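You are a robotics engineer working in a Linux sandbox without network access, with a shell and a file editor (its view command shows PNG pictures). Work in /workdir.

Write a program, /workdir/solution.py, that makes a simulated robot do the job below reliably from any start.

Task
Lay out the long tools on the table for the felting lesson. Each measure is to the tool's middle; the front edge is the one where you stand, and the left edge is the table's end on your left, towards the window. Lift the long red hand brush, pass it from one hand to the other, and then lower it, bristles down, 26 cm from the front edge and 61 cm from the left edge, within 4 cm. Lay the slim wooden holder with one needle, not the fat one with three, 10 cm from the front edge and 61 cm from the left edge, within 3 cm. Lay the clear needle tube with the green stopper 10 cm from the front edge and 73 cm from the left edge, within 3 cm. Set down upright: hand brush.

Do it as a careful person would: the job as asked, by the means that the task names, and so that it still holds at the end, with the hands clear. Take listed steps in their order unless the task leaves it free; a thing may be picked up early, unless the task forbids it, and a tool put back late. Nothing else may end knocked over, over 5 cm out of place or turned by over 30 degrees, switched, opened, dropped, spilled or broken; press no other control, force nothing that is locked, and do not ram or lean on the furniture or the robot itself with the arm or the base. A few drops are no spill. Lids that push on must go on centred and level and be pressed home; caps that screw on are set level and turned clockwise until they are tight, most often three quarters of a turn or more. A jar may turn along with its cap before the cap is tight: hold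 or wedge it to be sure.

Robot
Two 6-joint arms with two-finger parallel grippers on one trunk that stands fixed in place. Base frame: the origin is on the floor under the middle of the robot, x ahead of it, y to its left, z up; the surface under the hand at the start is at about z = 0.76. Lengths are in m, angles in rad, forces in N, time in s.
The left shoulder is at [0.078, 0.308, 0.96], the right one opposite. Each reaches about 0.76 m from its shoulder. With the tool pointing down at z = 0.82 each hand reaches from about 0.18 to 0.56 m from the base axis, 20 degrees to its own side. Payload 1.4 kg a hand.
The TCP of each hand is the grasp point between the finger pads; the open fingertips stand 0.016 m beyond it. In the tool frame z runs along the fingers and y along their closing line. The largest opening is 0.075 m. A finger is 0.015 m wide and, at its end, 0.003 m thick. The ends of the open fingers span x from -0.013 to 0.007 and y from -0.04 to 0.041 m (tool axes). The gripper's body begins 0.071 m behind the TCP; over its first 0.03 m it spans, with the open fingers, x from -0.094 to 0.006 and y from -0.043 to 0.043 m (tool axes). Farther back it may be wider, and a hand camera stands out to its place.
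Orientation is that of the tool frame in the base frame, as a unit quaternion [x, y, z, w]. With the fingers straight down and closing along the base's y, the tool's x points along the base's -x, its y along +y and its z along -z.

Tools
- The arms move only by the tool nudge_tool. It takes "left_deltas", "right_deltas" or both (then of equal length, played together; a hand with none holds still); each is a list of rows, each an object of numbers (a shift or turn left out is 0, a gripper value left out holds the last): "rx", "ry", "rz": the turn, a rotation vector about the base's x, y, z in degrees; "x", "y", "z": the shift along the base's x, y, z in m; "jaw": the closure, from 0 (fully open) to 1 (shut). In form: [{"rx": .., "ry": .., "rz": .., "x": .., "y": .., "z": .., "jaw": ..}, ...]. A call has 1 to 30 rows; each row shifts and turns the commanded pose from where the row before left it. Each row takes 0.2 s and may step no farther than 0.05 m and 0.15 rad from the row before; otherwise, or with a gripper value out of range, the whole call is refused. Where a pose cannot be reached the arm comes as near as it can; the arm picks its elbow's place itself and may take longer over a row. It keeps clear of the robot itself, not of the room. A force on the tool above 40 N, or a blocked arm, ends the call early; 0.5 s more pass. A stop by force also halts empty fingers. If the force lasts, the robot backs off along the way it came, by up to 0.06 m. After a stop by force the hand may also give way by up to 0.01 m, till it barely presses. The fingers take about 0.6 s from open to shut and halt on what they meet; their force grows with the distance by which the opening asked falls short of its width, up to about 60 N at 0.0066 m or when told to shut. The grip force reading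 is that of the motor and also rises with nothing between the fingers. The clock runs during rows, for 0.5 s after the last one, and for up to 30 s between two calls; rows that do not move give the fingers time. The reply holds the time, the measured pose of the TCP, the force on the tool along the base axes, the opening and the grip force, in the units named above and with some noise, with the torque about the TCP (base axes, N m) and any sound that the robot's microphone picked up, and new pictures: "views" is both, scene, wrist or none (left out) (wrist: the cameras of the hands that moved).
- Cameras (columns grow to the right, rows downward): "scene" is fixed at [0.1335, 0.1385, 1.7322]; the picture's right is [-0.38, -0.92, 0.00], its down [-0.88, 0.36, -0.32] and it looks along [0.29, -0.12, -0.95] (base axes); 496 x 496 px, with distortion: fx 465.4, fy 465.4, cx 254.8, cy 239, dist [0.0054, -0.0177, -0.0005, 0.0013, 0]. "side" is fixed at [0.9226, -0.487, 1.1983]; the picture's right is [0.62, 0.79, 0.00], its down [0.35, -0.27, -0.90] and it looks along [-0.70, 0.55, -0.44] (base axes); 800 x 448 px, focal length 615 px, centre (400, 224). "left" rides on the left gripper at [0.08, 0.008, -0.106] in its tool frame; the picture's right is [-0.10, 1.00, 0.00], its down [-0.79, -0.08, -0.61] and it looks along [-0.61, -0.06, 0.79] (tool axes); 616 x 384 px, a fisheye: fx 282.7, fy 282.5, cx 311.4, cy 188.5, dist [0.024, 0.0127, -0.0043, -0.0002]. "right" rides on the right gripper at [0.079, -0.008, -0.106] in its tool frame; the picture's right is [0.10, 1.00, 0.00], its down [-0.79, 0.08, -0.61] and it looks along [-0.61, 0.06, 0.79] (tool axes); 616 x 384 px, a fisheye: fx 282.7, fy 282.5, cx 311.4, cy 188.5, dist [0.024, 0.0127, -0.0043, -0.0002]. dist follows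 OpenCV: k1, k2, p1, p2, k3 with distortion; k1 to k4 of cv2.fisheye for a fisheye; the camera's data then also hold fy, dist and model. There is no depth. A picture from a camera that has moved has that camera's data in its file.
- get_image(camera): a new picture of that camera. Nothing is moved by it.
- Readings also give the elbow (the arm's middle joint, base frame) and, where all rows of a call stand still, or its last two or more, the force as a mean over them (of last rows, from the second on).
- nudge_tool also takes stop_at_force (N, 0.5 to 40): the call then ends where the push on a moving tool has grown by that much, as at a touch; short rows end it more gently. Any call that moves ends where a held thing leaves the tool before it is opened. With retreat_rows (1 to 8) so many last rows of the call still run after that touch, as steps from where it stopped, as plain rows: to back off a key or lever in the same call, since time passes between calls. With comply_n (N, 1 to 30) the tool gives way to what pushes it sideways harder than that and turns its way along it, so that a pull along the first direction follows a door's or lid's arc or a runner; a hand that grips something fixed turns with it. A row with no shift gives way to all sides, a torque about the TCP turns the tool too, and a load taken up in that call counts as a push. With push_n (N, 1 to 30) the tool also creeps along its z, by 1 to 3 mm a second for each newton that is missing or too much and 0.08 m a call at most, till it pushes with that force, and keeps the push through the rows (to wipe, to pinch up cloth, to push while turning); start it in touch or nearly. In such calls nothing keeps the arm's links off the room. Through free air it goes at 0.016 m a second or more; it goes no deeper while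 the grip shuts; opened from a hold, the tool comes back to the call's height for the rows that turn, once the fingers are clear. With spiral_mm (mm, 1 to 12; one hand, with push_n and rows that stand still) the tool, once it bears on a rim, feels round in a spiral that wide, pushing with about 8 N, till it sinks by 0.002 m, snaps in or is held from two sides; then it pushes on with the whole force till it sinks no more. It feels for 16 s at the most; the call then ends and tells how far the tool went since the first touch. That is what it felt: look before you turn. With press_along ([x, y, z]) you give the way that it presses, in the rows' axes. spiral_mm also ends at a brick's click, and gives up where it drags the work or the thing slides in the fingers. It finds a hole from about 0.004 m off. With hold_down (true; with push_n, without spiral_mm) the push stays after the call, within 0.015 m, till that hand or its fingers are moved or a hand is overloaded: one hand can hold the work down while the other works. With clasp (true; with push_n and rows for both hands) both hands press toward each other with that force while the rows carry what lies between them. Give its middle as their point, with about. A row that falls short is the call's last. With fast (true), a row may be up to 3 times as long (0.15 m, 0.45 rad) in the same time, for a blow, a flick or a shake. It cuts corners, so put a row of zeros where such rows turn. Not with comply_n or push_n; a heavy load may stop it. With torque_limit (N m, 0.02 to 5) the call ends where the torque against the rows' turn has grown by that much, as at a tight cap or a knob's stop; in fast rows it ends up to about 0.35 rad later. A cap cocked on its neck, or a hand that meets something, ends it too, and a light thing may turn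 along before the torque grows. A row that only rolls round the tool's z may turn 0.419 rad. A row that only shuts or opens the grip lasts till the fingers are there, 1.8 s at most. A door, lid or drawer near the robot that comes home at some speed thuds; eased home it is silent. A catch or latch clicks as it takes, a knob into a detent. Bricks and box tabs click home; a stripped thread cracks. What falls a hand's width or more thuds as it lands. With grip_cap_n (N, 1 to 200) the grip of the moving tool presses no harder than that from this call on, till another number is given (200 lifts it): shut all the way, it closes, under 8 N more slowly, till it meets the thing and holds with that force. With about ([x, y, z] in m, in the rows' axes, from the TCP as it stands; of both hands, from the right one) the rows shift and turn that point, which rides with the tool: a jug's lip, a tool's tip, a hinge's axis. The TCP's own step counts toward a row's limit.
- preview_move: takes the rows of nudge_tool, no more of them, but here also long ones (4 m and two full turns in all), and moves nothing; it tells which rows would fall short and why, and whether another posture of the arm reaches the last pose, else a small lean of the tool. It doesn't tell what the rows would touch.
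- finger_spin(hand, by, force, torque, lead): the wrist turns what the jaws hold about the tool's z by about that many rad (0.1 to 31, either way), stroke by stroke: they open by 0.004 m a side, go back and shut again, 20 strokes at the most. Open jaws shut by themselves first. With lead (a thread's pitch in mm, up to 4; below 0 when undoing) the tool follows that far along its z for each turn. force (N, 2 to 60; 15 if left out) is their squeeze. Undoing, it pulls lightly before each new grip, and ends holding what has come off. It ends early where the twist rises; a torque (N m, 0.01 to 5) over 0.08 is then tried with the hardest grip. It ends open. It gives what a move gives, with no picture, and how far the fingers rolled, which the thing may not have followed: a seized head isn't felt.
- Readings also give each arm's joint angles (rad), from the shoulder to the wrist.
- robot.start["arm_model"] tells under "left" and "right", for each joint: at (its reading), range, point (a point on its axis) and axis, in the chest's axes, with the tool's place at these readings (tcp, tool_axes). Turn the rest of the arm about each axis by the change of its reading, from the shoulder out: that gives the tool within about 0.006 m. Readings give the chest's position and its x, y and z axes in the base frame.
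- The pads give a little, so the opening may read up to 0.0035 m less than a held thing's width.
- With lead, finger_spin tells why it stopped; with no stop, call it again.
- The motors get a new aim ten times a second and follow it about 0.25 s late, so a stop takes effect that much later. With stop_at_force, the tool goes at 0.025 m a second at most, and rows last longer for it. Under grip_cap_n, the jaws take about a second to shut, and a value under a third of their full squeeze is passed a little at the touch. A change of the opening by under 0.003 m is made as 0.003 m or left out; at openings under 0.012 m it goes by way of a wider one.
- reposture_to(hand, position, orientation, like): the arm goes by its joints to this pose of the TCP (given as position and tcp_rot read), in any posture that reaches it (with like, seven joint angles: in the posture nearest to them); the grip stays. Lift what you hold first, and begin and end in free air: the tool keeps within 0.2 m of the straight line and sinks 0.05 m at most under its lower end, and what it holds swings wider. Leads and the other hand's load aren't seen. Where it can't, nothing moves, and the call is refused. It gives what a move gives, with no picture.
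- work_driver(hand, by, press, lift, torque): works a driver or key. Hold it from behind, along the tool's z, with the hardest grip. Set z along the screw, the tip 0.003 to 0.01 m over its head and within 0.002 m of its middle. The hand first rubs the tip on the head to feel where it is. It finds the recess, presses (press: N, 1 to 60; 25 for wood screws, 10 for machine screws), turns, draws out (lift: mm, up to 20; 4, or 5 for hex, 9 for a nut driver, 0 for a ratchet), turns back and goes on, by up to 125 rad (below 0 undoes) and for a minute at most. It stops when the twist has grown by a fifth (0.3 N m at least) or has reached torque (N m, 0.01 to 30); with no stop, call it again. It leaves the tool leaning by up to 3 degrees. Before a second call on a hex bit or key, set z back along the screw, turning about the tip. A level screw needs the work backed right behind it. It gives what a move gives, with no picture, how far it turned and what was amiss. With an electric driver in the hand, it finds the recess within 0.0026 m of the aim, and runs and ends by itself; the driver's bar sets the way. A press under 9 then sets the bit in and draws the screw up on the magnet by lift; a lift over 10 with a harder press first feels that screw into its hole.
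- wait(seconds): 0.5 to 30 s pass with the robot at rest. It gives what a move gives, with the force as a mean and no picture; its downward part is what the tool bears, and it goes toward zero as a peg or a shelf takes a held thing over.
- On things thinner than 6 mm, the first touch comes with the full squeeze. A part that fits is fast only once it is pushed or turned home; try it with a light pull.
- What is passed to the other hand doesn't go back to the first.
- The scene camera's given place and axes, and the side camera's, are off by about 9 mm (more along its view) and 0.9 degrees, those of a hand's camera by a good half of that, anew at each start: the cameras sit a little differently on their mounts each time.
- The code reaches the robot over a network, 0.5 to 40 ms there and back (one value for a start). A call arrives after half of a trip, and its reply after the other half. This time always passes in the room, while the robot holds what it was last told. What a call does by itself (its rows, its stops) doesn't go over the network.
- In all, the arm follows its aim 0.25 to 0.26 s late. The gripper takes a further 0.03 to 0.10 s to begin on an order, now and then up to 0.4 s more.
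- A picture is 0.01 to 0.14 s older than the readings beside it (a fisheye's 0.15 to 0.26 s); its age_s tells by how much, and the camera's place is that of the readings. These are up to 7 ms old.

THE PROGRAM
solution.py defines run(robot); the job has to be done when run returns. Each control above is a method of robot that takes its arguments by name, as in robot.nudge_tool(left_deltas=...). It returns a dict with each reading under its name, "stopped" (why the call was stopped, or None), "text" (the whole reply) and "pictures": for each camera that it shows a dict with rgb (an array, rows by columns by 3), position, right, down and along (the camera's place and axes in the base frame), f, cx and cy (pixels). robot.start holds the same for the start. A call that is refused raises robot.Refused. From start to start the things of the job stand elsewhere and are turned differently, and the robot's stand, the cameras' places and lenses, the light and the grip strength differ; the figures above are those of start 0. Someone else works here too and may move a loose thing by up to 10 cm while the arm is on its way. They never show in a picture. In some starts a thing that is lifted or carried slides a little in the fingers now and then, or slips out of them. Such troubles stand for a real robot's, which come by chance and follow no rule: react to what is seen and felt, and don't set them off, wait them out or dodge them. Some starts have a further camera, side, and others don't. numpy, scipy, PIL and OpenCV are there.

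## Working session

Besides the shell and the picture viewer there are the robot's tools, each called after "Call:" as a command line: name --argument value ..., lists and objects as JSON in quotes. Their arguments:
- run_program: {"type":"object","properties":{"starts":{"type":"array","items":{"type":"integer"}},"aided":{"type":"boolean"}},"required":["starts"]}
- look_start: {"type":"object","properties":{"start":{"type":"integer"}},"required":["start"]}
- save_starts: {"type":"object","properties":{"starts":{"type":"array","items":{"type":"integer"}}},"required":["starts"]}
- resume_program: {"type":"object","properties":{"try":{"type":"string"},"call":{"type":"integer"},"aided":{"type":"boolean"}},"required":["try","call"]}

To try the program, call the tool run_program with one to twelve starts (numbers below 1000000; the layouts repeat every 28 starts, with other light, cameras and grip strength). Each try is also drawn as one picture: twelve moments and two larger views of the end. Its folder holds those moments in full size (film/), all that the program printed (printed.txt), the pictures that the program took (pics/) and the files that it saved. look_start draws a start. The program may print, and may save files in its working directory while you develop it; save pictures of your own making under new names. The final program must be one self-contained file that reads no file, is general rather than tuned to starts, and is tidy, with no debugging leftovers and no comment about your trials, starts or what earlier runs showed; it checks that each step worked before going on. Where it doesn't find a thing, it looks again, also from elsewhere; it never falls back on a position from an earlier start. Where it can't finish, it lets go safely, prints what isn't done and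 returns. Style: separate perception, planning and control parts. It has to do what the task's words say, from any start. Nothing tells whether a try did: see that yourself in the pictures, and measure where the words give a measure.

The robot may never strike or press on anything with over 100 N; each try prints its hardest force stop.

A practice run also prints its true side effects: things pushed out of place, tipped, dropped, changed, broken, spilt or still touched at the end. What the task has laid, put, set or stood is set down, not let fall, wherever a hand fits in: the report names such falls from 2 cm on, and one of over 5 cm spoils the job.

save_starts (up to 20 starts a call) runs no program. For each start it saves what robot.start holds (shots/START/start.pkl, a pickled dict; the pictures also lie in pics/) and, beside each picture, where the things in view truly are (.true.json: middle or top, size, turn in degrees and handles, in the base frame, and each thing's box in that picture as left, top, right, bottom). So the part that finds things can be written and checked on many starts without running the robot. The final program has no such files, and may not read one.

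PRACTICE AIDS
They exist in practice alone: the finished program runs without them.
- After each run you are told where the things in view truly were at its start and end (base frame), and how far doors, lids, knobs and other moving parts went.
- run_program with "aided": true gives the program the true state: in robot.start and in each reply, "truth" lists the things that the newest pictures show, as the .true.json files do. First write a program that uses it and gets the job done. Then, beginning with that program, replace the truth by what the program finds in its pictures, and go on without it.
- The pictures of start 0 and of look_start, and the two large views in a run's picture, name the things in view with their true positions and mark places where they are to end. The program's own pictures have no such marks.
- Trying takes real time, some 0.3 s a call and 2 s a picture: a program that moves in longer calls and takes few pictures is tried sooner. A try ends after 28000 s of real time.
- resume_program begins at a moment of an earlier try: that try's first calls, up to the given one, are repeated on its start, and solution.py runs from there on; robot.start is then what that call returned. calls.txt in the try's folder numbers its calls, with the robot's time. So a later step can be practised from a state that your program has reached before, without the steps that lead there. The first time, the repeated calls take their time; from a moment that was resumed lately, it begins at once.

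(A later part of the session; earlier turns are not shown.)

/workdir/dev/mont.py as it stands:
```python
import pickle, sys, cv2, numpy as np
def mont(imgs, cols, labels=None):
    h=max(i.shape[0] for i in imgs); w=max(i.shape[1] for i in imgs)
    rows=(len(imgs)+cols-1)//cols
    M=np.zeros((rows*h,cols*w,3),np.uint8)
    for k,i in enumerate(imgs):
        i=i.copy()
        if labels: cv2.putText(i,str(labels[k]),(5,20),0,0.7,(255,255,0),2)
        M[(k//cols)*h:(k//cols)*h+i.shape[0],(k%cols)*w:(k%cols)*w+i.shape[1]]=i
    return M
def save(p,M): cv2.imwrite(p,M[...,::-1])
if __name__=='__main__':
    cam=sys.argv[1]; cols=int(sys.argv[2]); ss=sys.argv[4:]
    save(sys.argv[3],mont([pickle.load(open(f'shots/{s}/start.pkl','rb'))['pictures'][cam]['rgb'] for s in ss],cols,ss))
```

View /workdir/dev/m1.png

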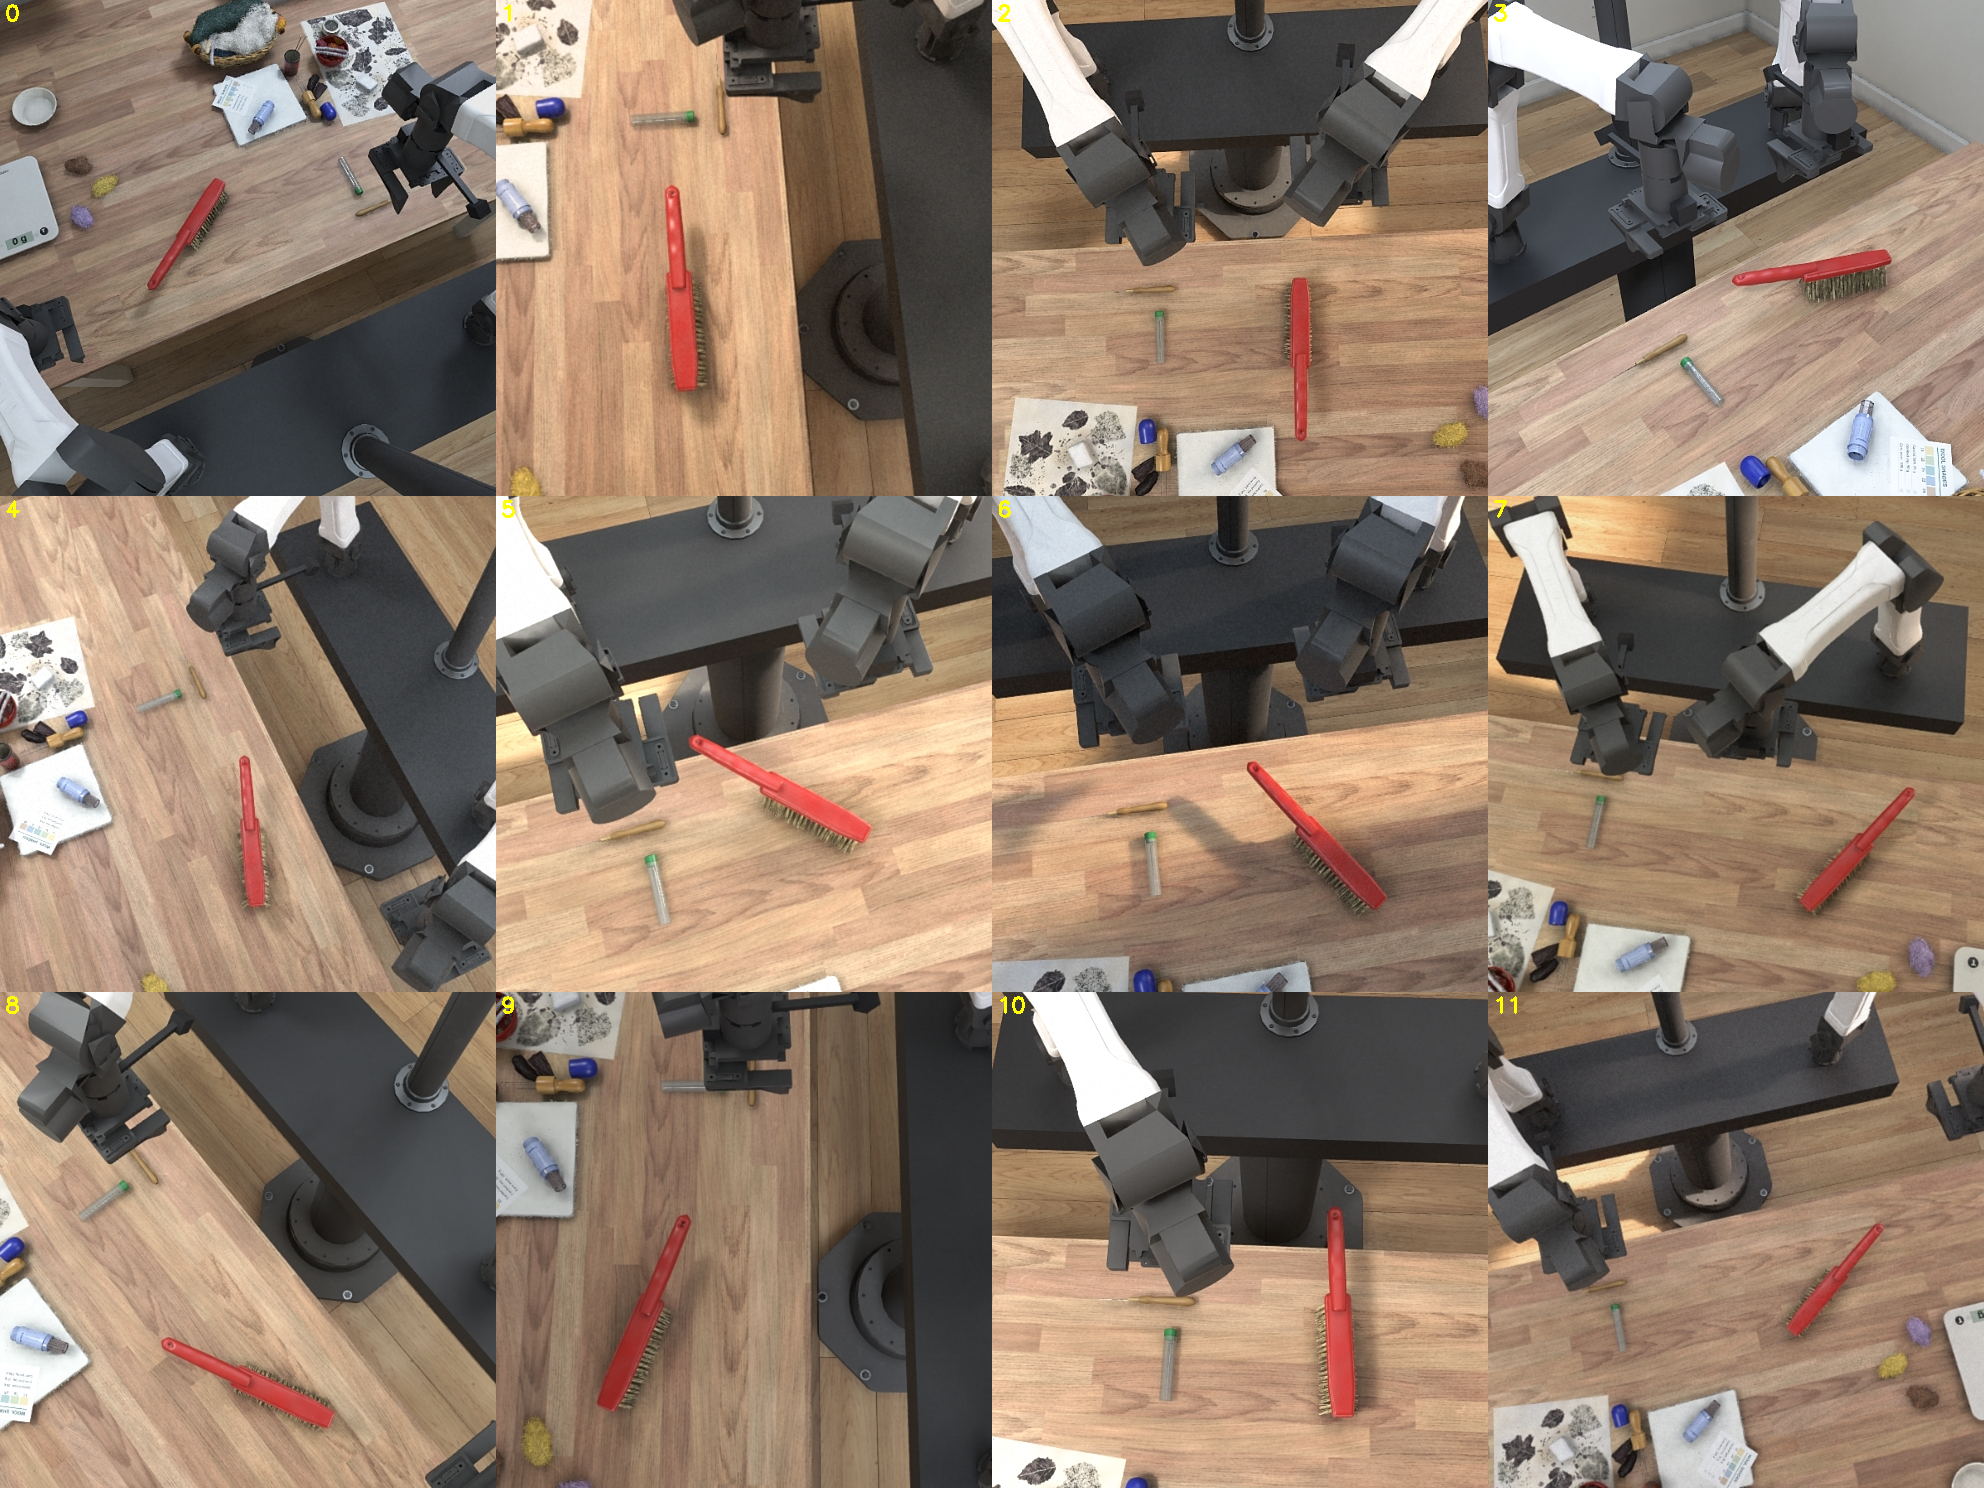

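View /workdir/dev/m2.png

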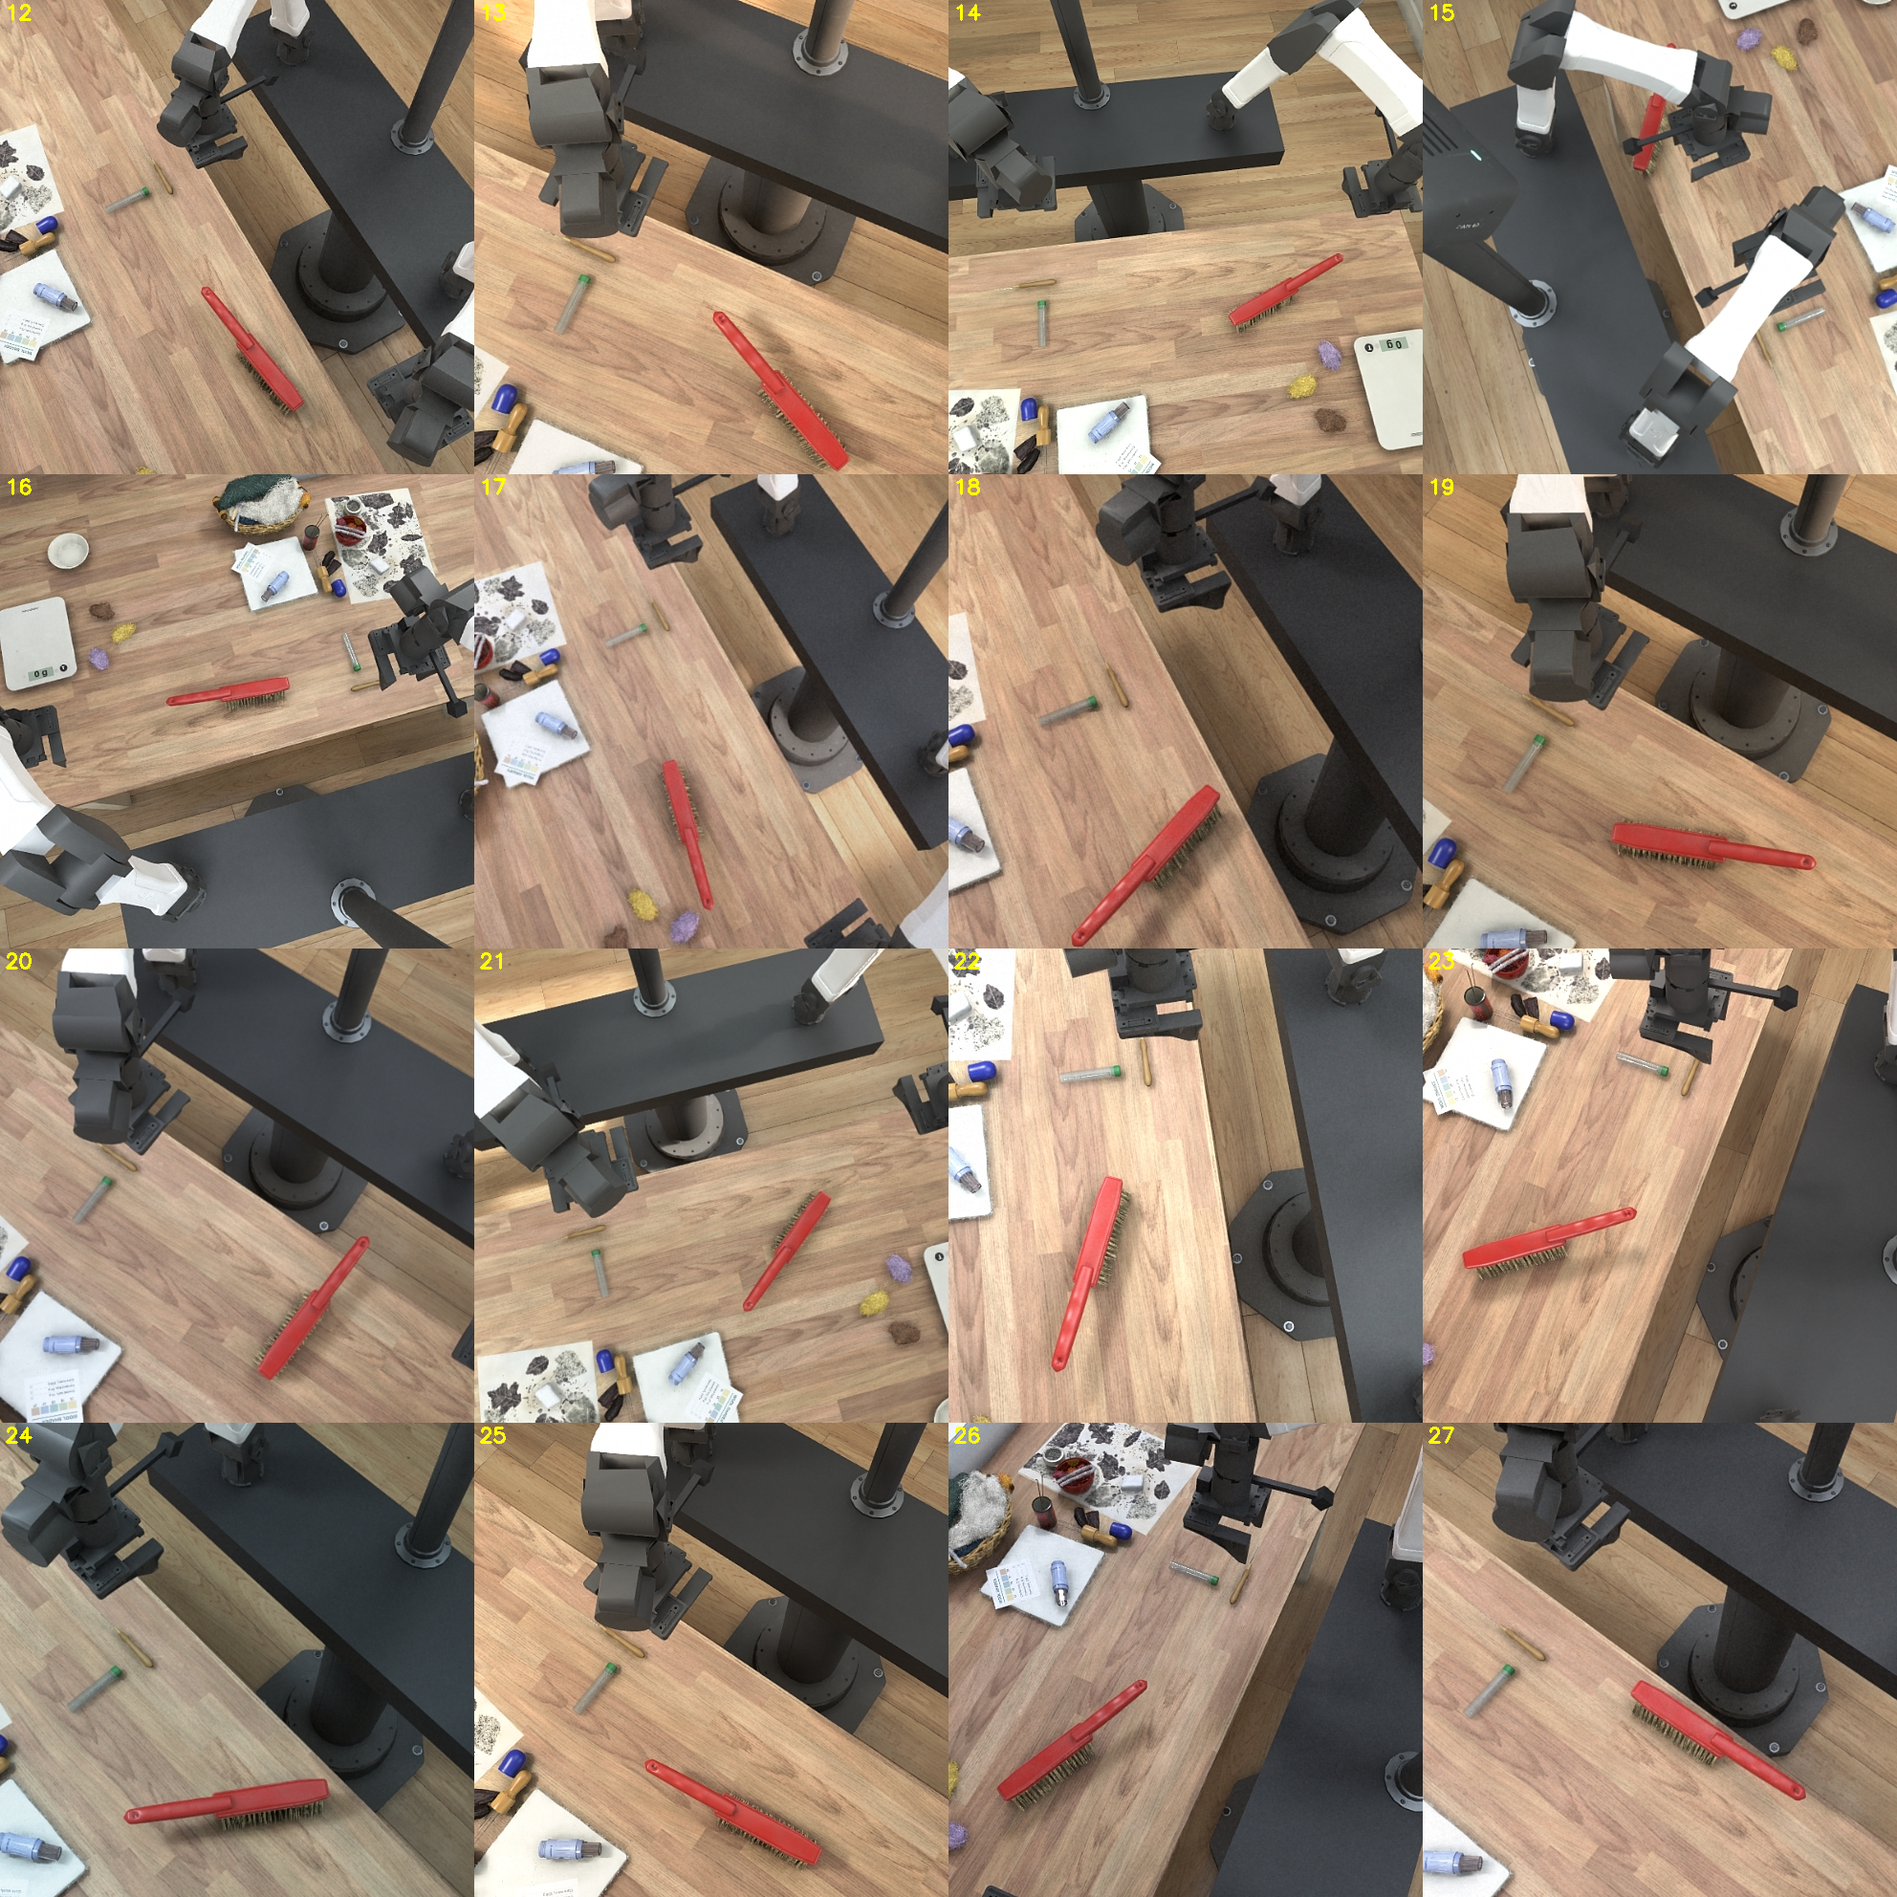

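```bash
cd /workdir; python3 dev/mont.py left 3 dev/m1.png 0 1 2 3 4 5 6 7 8 14 15 16; python3 dev/mont.py right 3 dev/m2.png 0 1 2 3 4 5 6 7 8 14 15 16;  python3 dev/mont.py side 2 dev/m3.png 0 1 2 3 4 5 6 7
```

```text
(no output)
```

View /workdir/dev/m1.png

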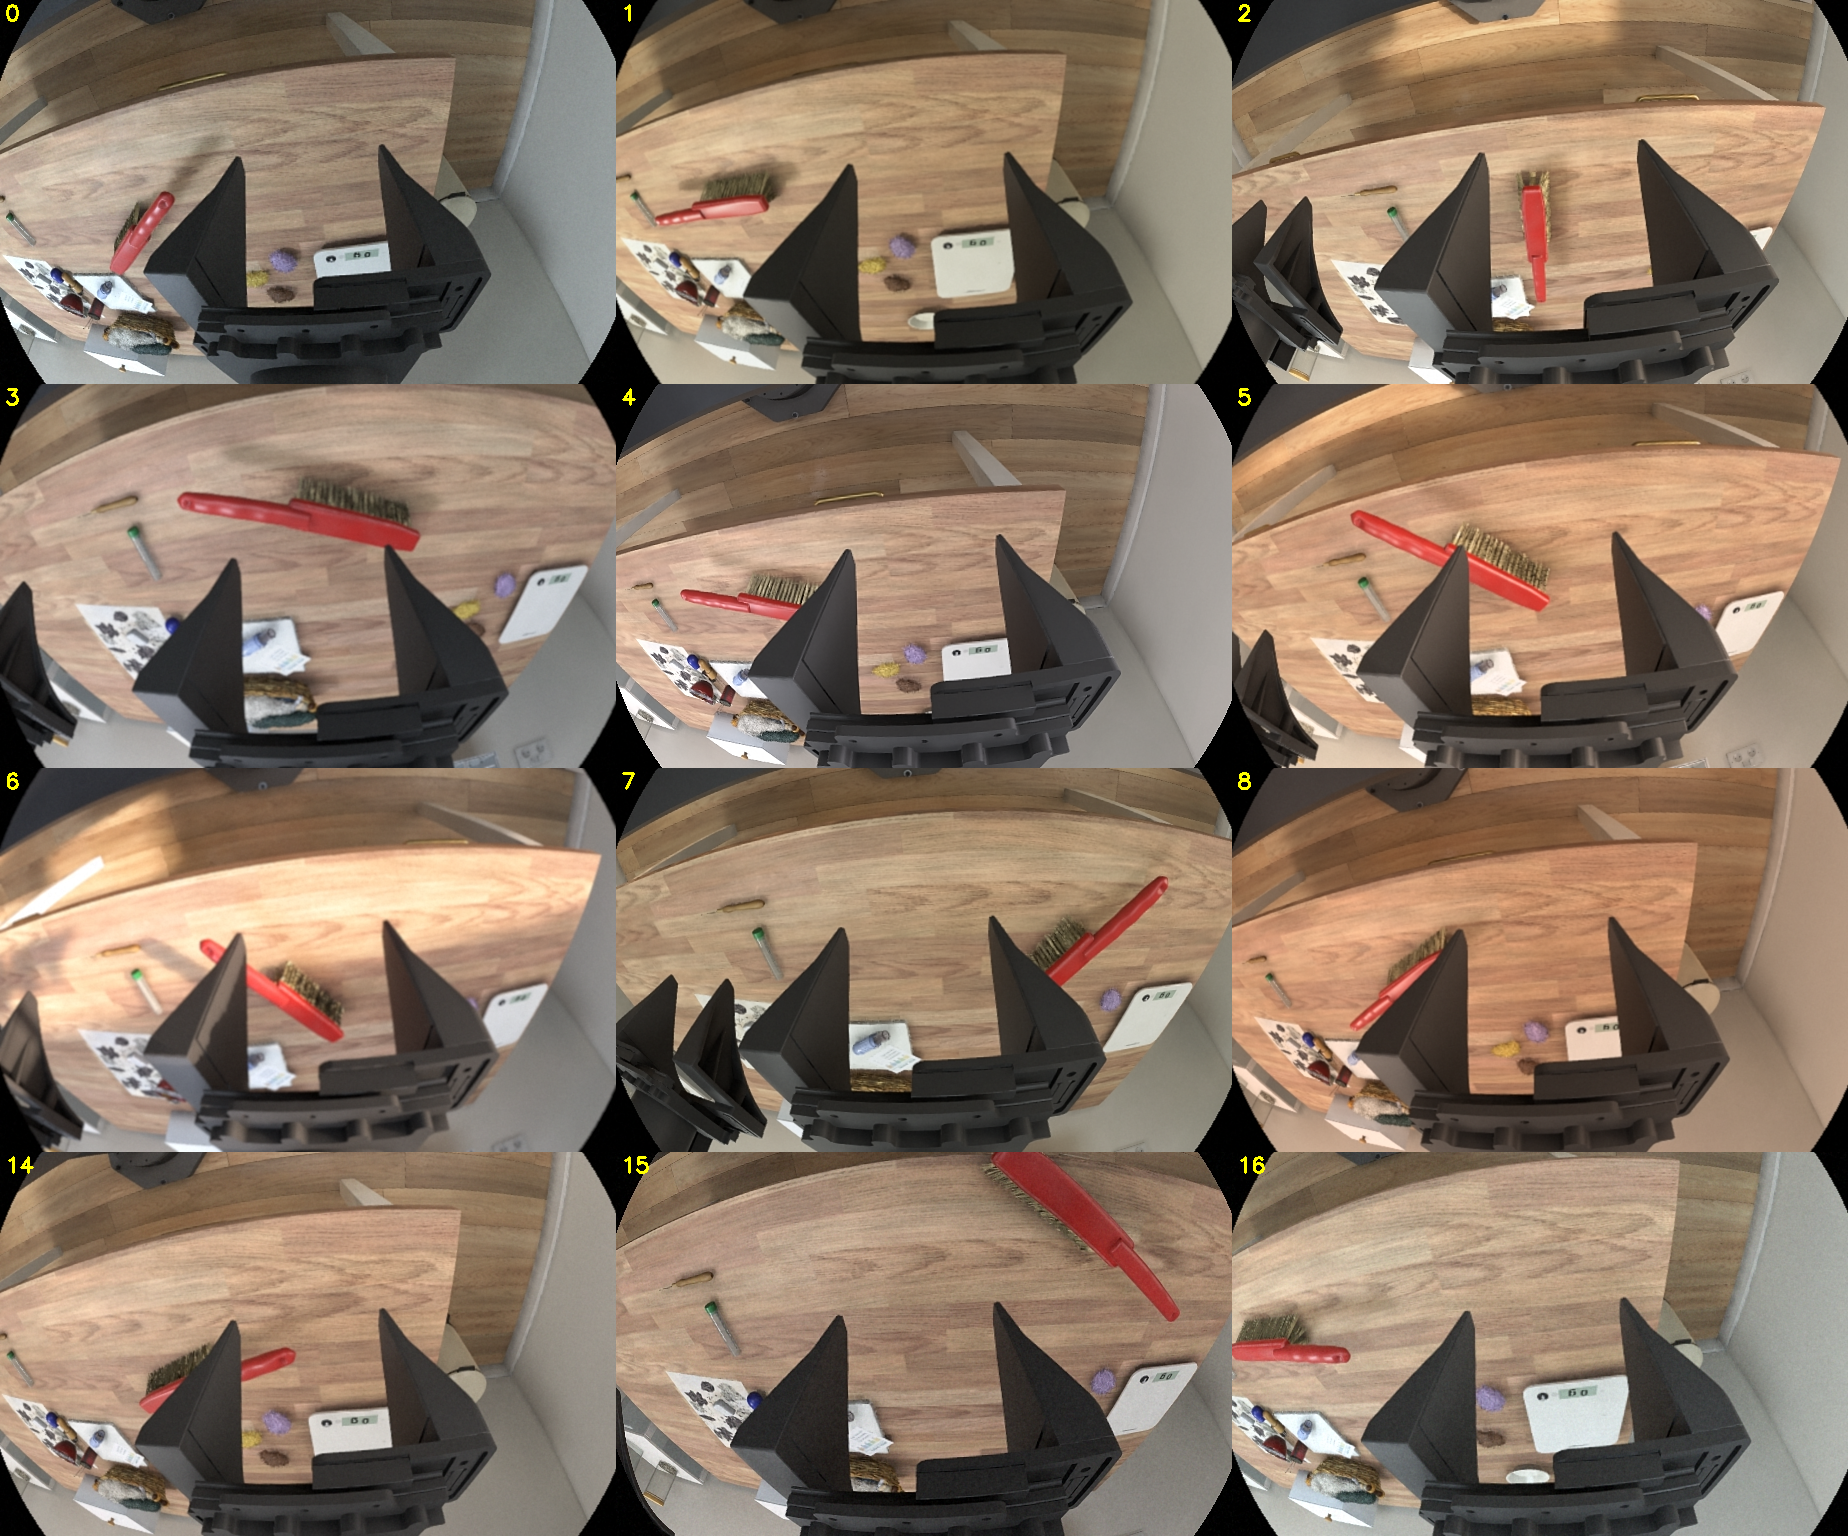

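View /workdir/dev/m2.png

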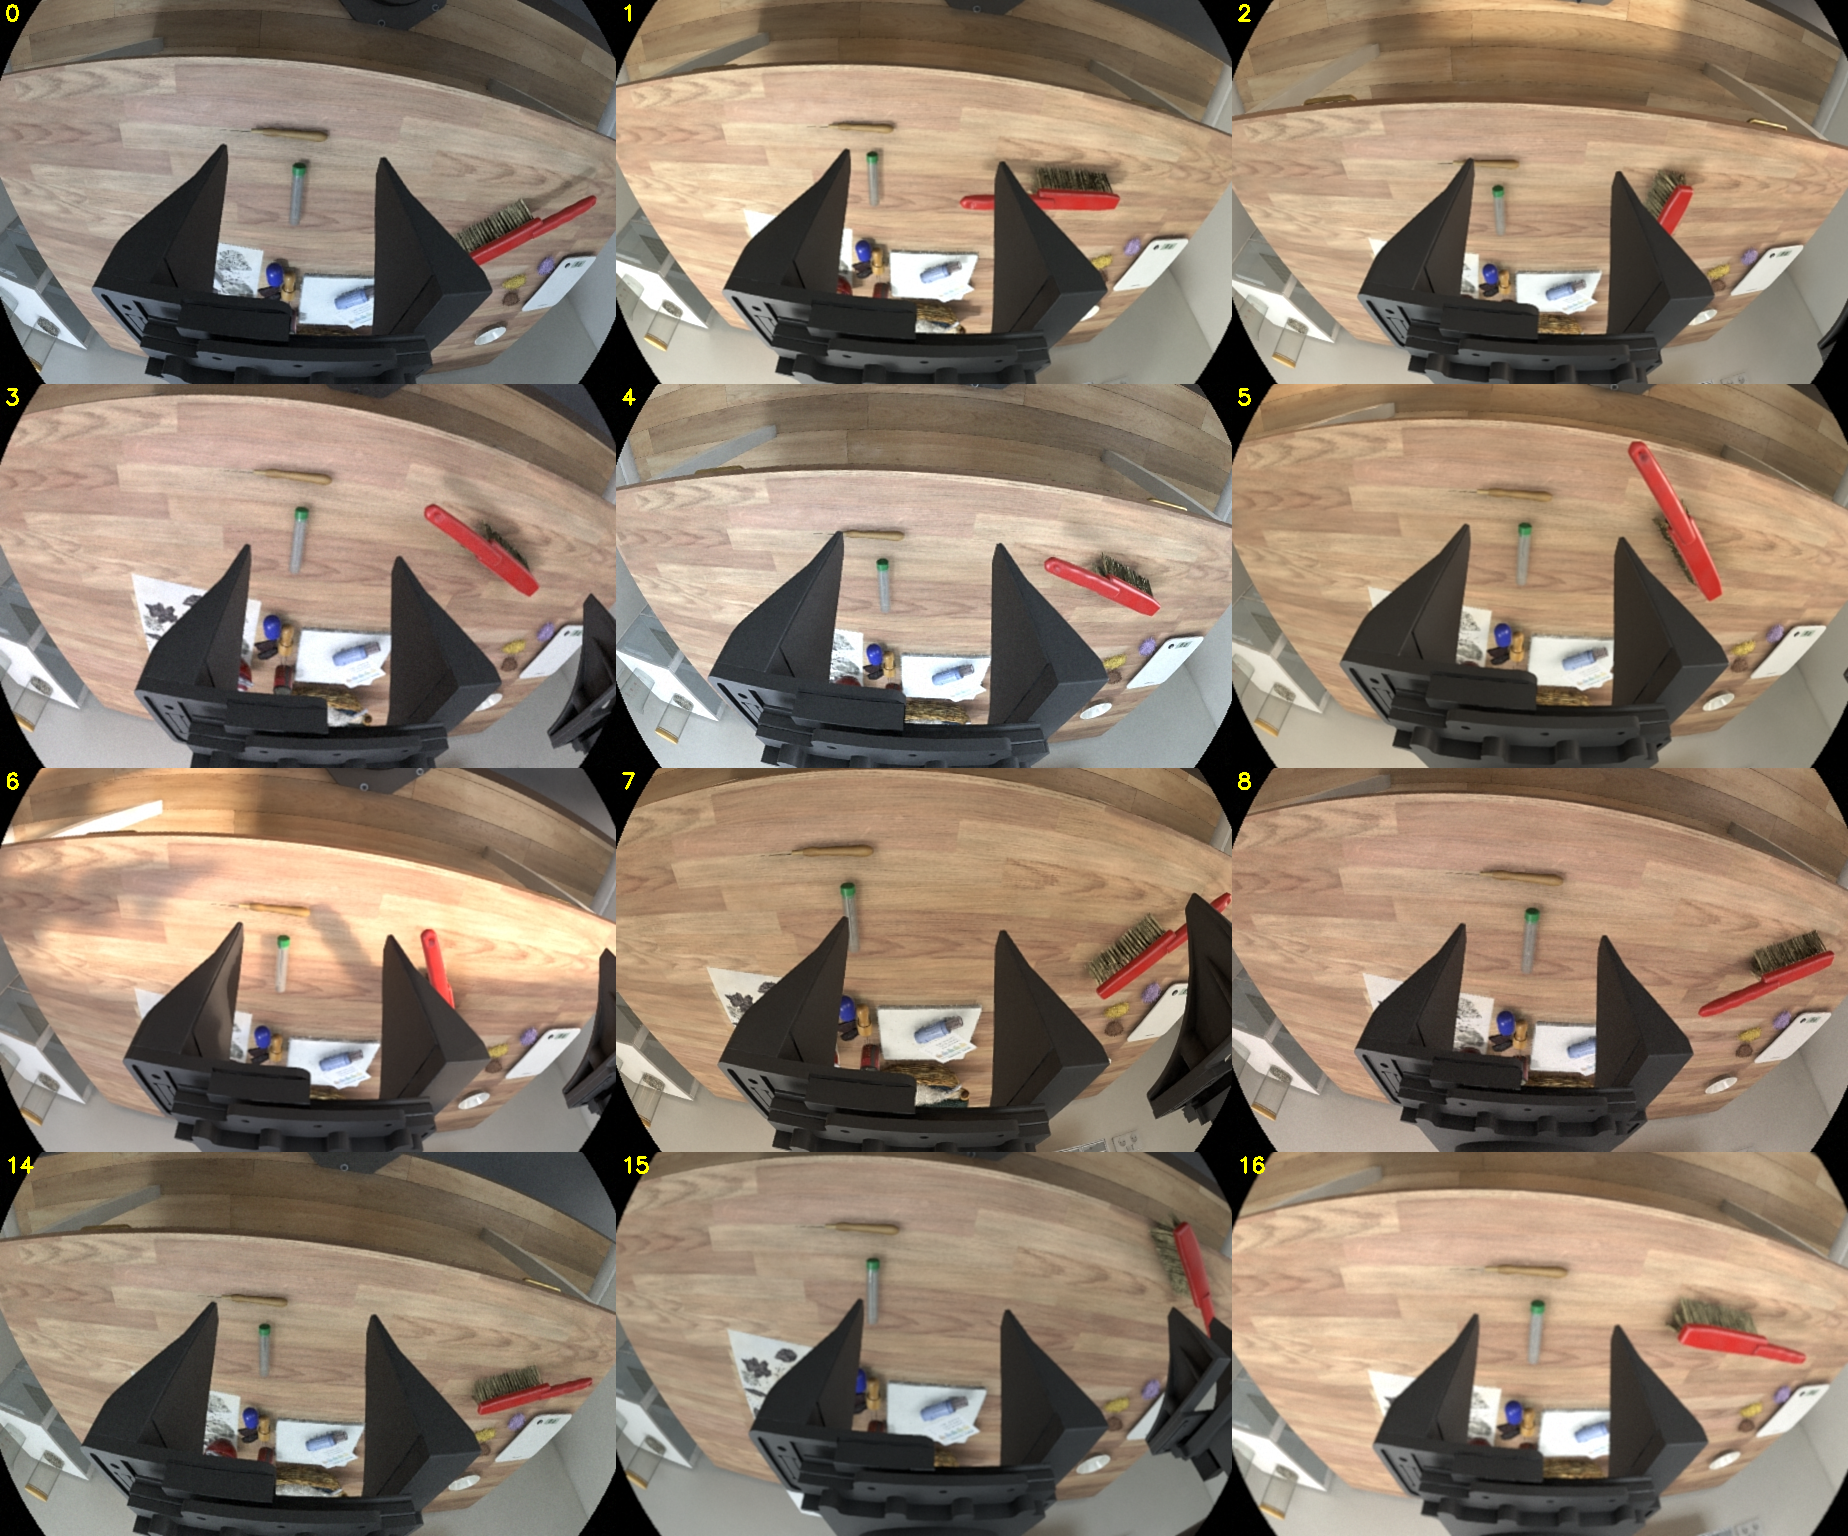

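View /workdir/dev/m3.png

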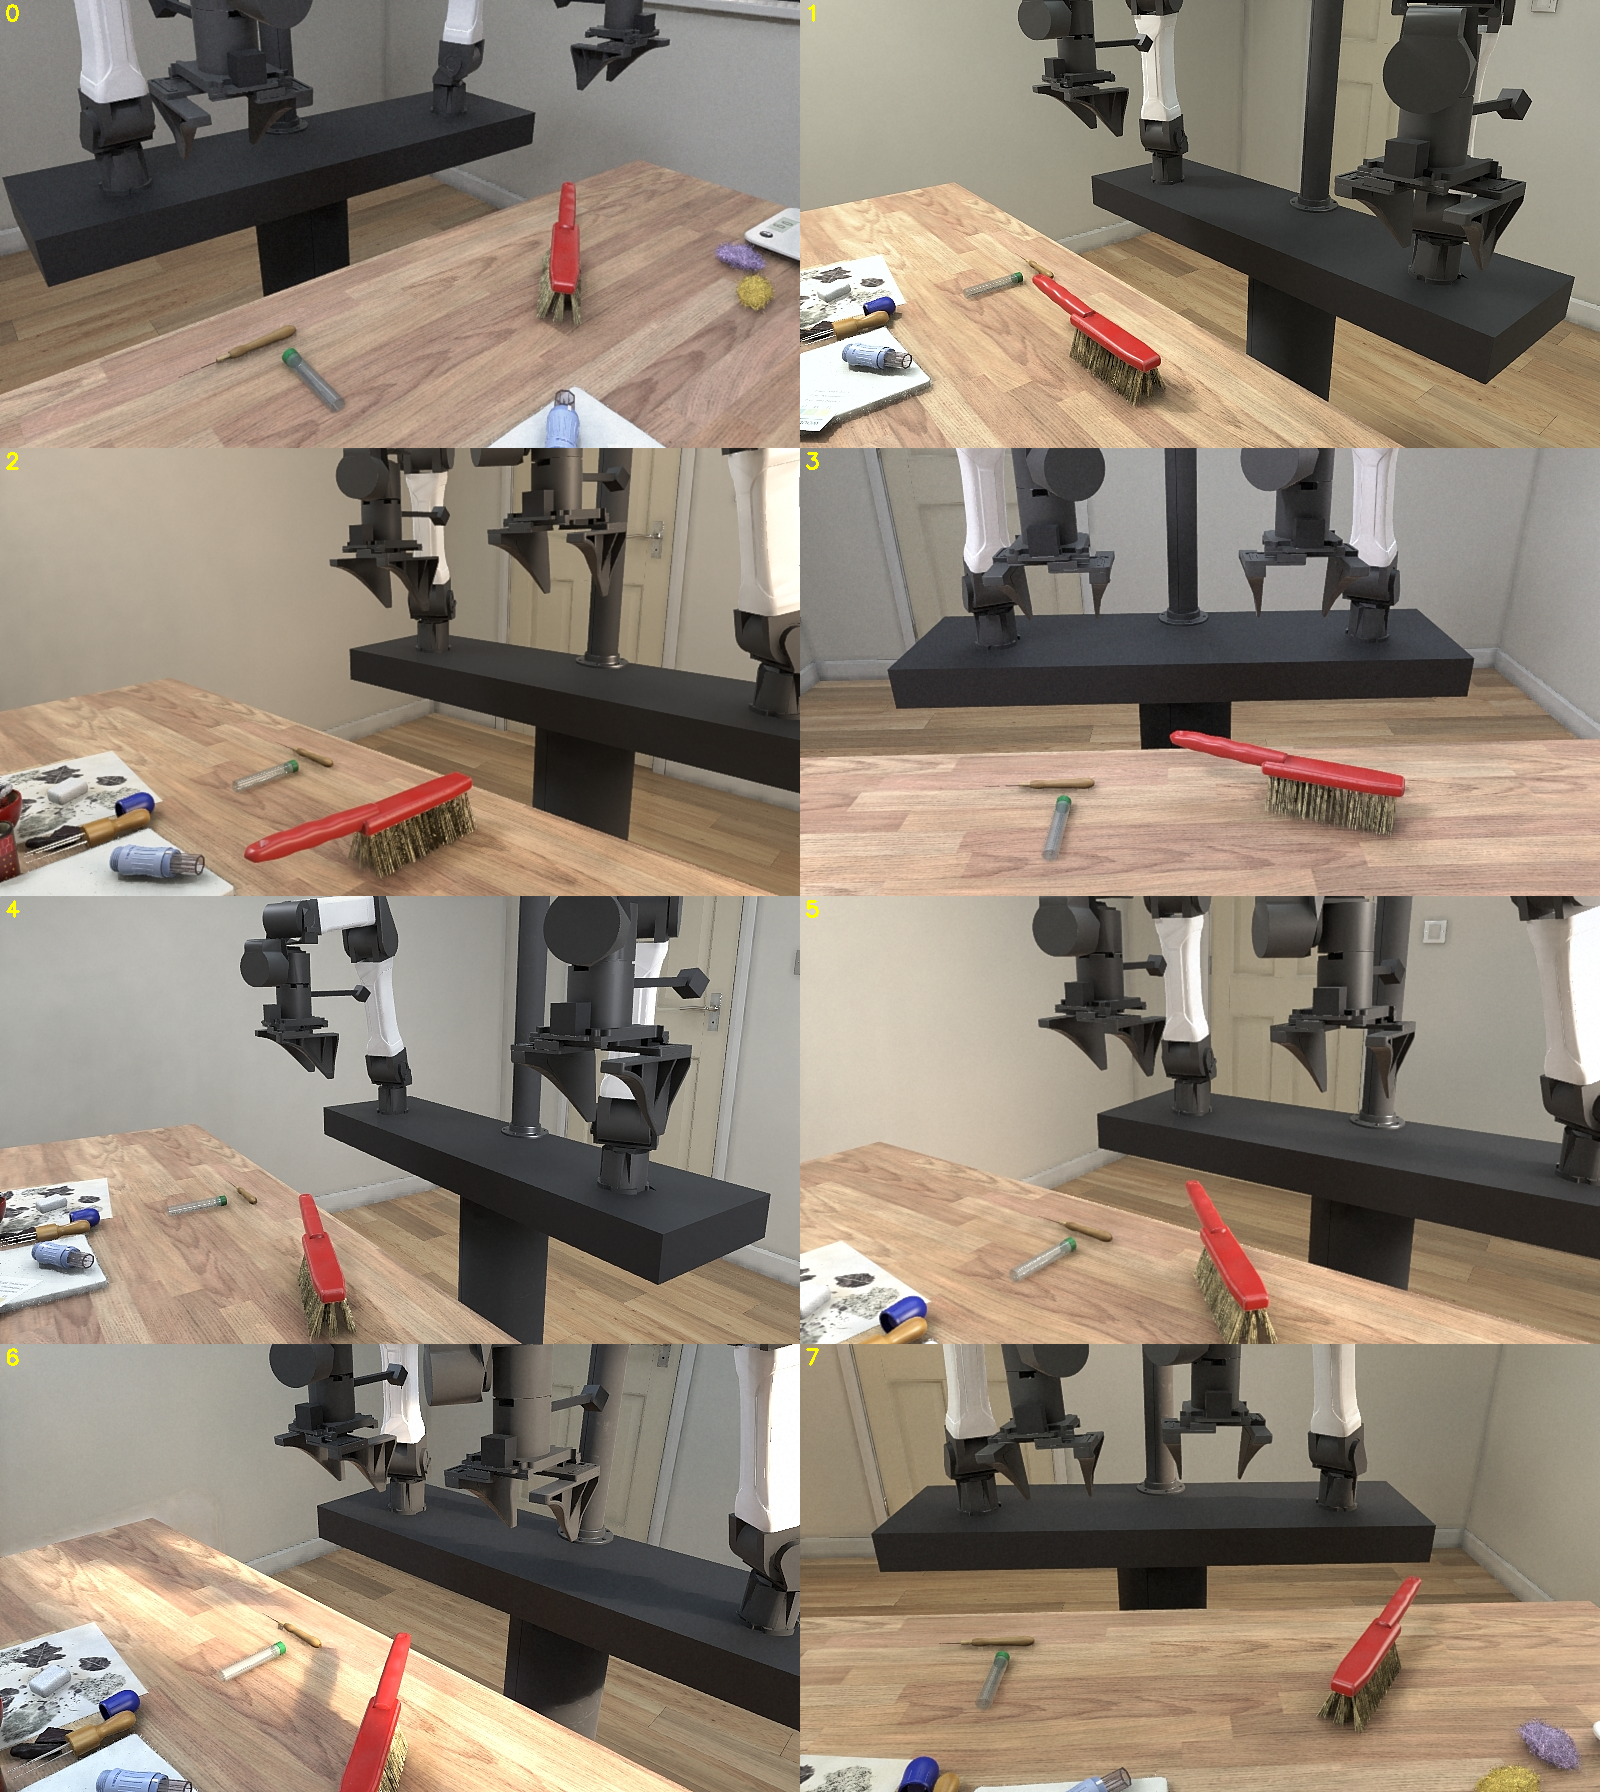

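```bash
cd /workdir; cat > dev/common.py <<'E'
import pickle, json, glob, numpy as np, cv2
from mont import mont, save
def load(s):
    d=pickle.load(open(f'/workdir/shots/{s}/start.pkl','rb'))
    T={}
    for f in glob.glob(f'/workdir/shots/{s}/pics/*.true.json'):
        for t in json.load(open(f))['things']: T.setdefault(t['name'],t)
    return d,T
def proj(p,P):
    R=np.array([p['right'],p['down'],p['along']]); q=(np.asarray(P)-p['position'])@R.T
    x,y,z=q[...,0],q[...,1],q[...,2]; d=p.get('dist',[0]*5)
    if p.get('model')=='fisheye':
        r=np.hypot(x,y)+1e-12; t=np.arctan2(r,z); td=t*(1+d[0]*t**2+d[1]*t**4+d[2]*t**6+d[3]*t**8)
        u,v=x/r*td,y/r*td
    else:
        a,b=x/z,y/z; r2=a*a+b*b; k=1+d[0]*r2+d[1]*r2**2+d[4]*r2**3
        u=a*k+2*d[2]*a*b+d[3]*(r2+2*a*a); v=b*k+d[2]*(r2+2*b*b)+2*d[3]*a*b
    return np.stack([p['f']*u+p['cx'],p.get('fy',p['f'])*v+p['cy']],-1)
def ortho(p,x0,x1,y0,y1,res,z=0.76):
    X,Y=np.meshgrid(np.arange(x1,x0,-res),np.arange(y1,y0,-res),indexing='ij')
    uv=proj(p,np.stack([X,Y,0*X+z],-1)).astype(np.float32)
    return cv2.remap(p['rgb'],uv[...,0],uv[...,1],cv2.INTER_LINEAR)
E
cat > dev/t1.py <<'E'
from common import *
ims=[];lab=[]
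for s in [0,14,16]:
    d,T=load(s); c=T['craft table']['top']
    for cam in ['scene','side','left']:
        x0,x1,y0,y1=c[0]-0.55,c[0]+0.05,c[1]-0.3,c[1]+0.85; res=0.002
        o=ortho(d['pictures'][cam],x0,x1,y0,y1,res)
        f=lambda x,y:(int((y1-y)/res),int((x1-x)/res))
        cv2.rectangle(o,f(c[0]-0.47,c[1]+0.74),f(c[0]+0.47,c[1]-0.74),(0,255,0),1)
        cv2.rectangle(o,f(c[0]-0.49,c[1]+0.76),f(c[0]+0.49,c[1]-0.76),(0,0,255),1)
        for n in ['slim wooden needle holder','spare needle tube']:
            cv2.circle(o,f(*T[n]['centre'][:2]),2,(255,0,0),-1)
        ims.append(o);lab.append(f'{s} {cam}')
save('m1.png',mont(ims,3,lab))
E
cd dev; python3 t1.py
```

```text
(no output)
```

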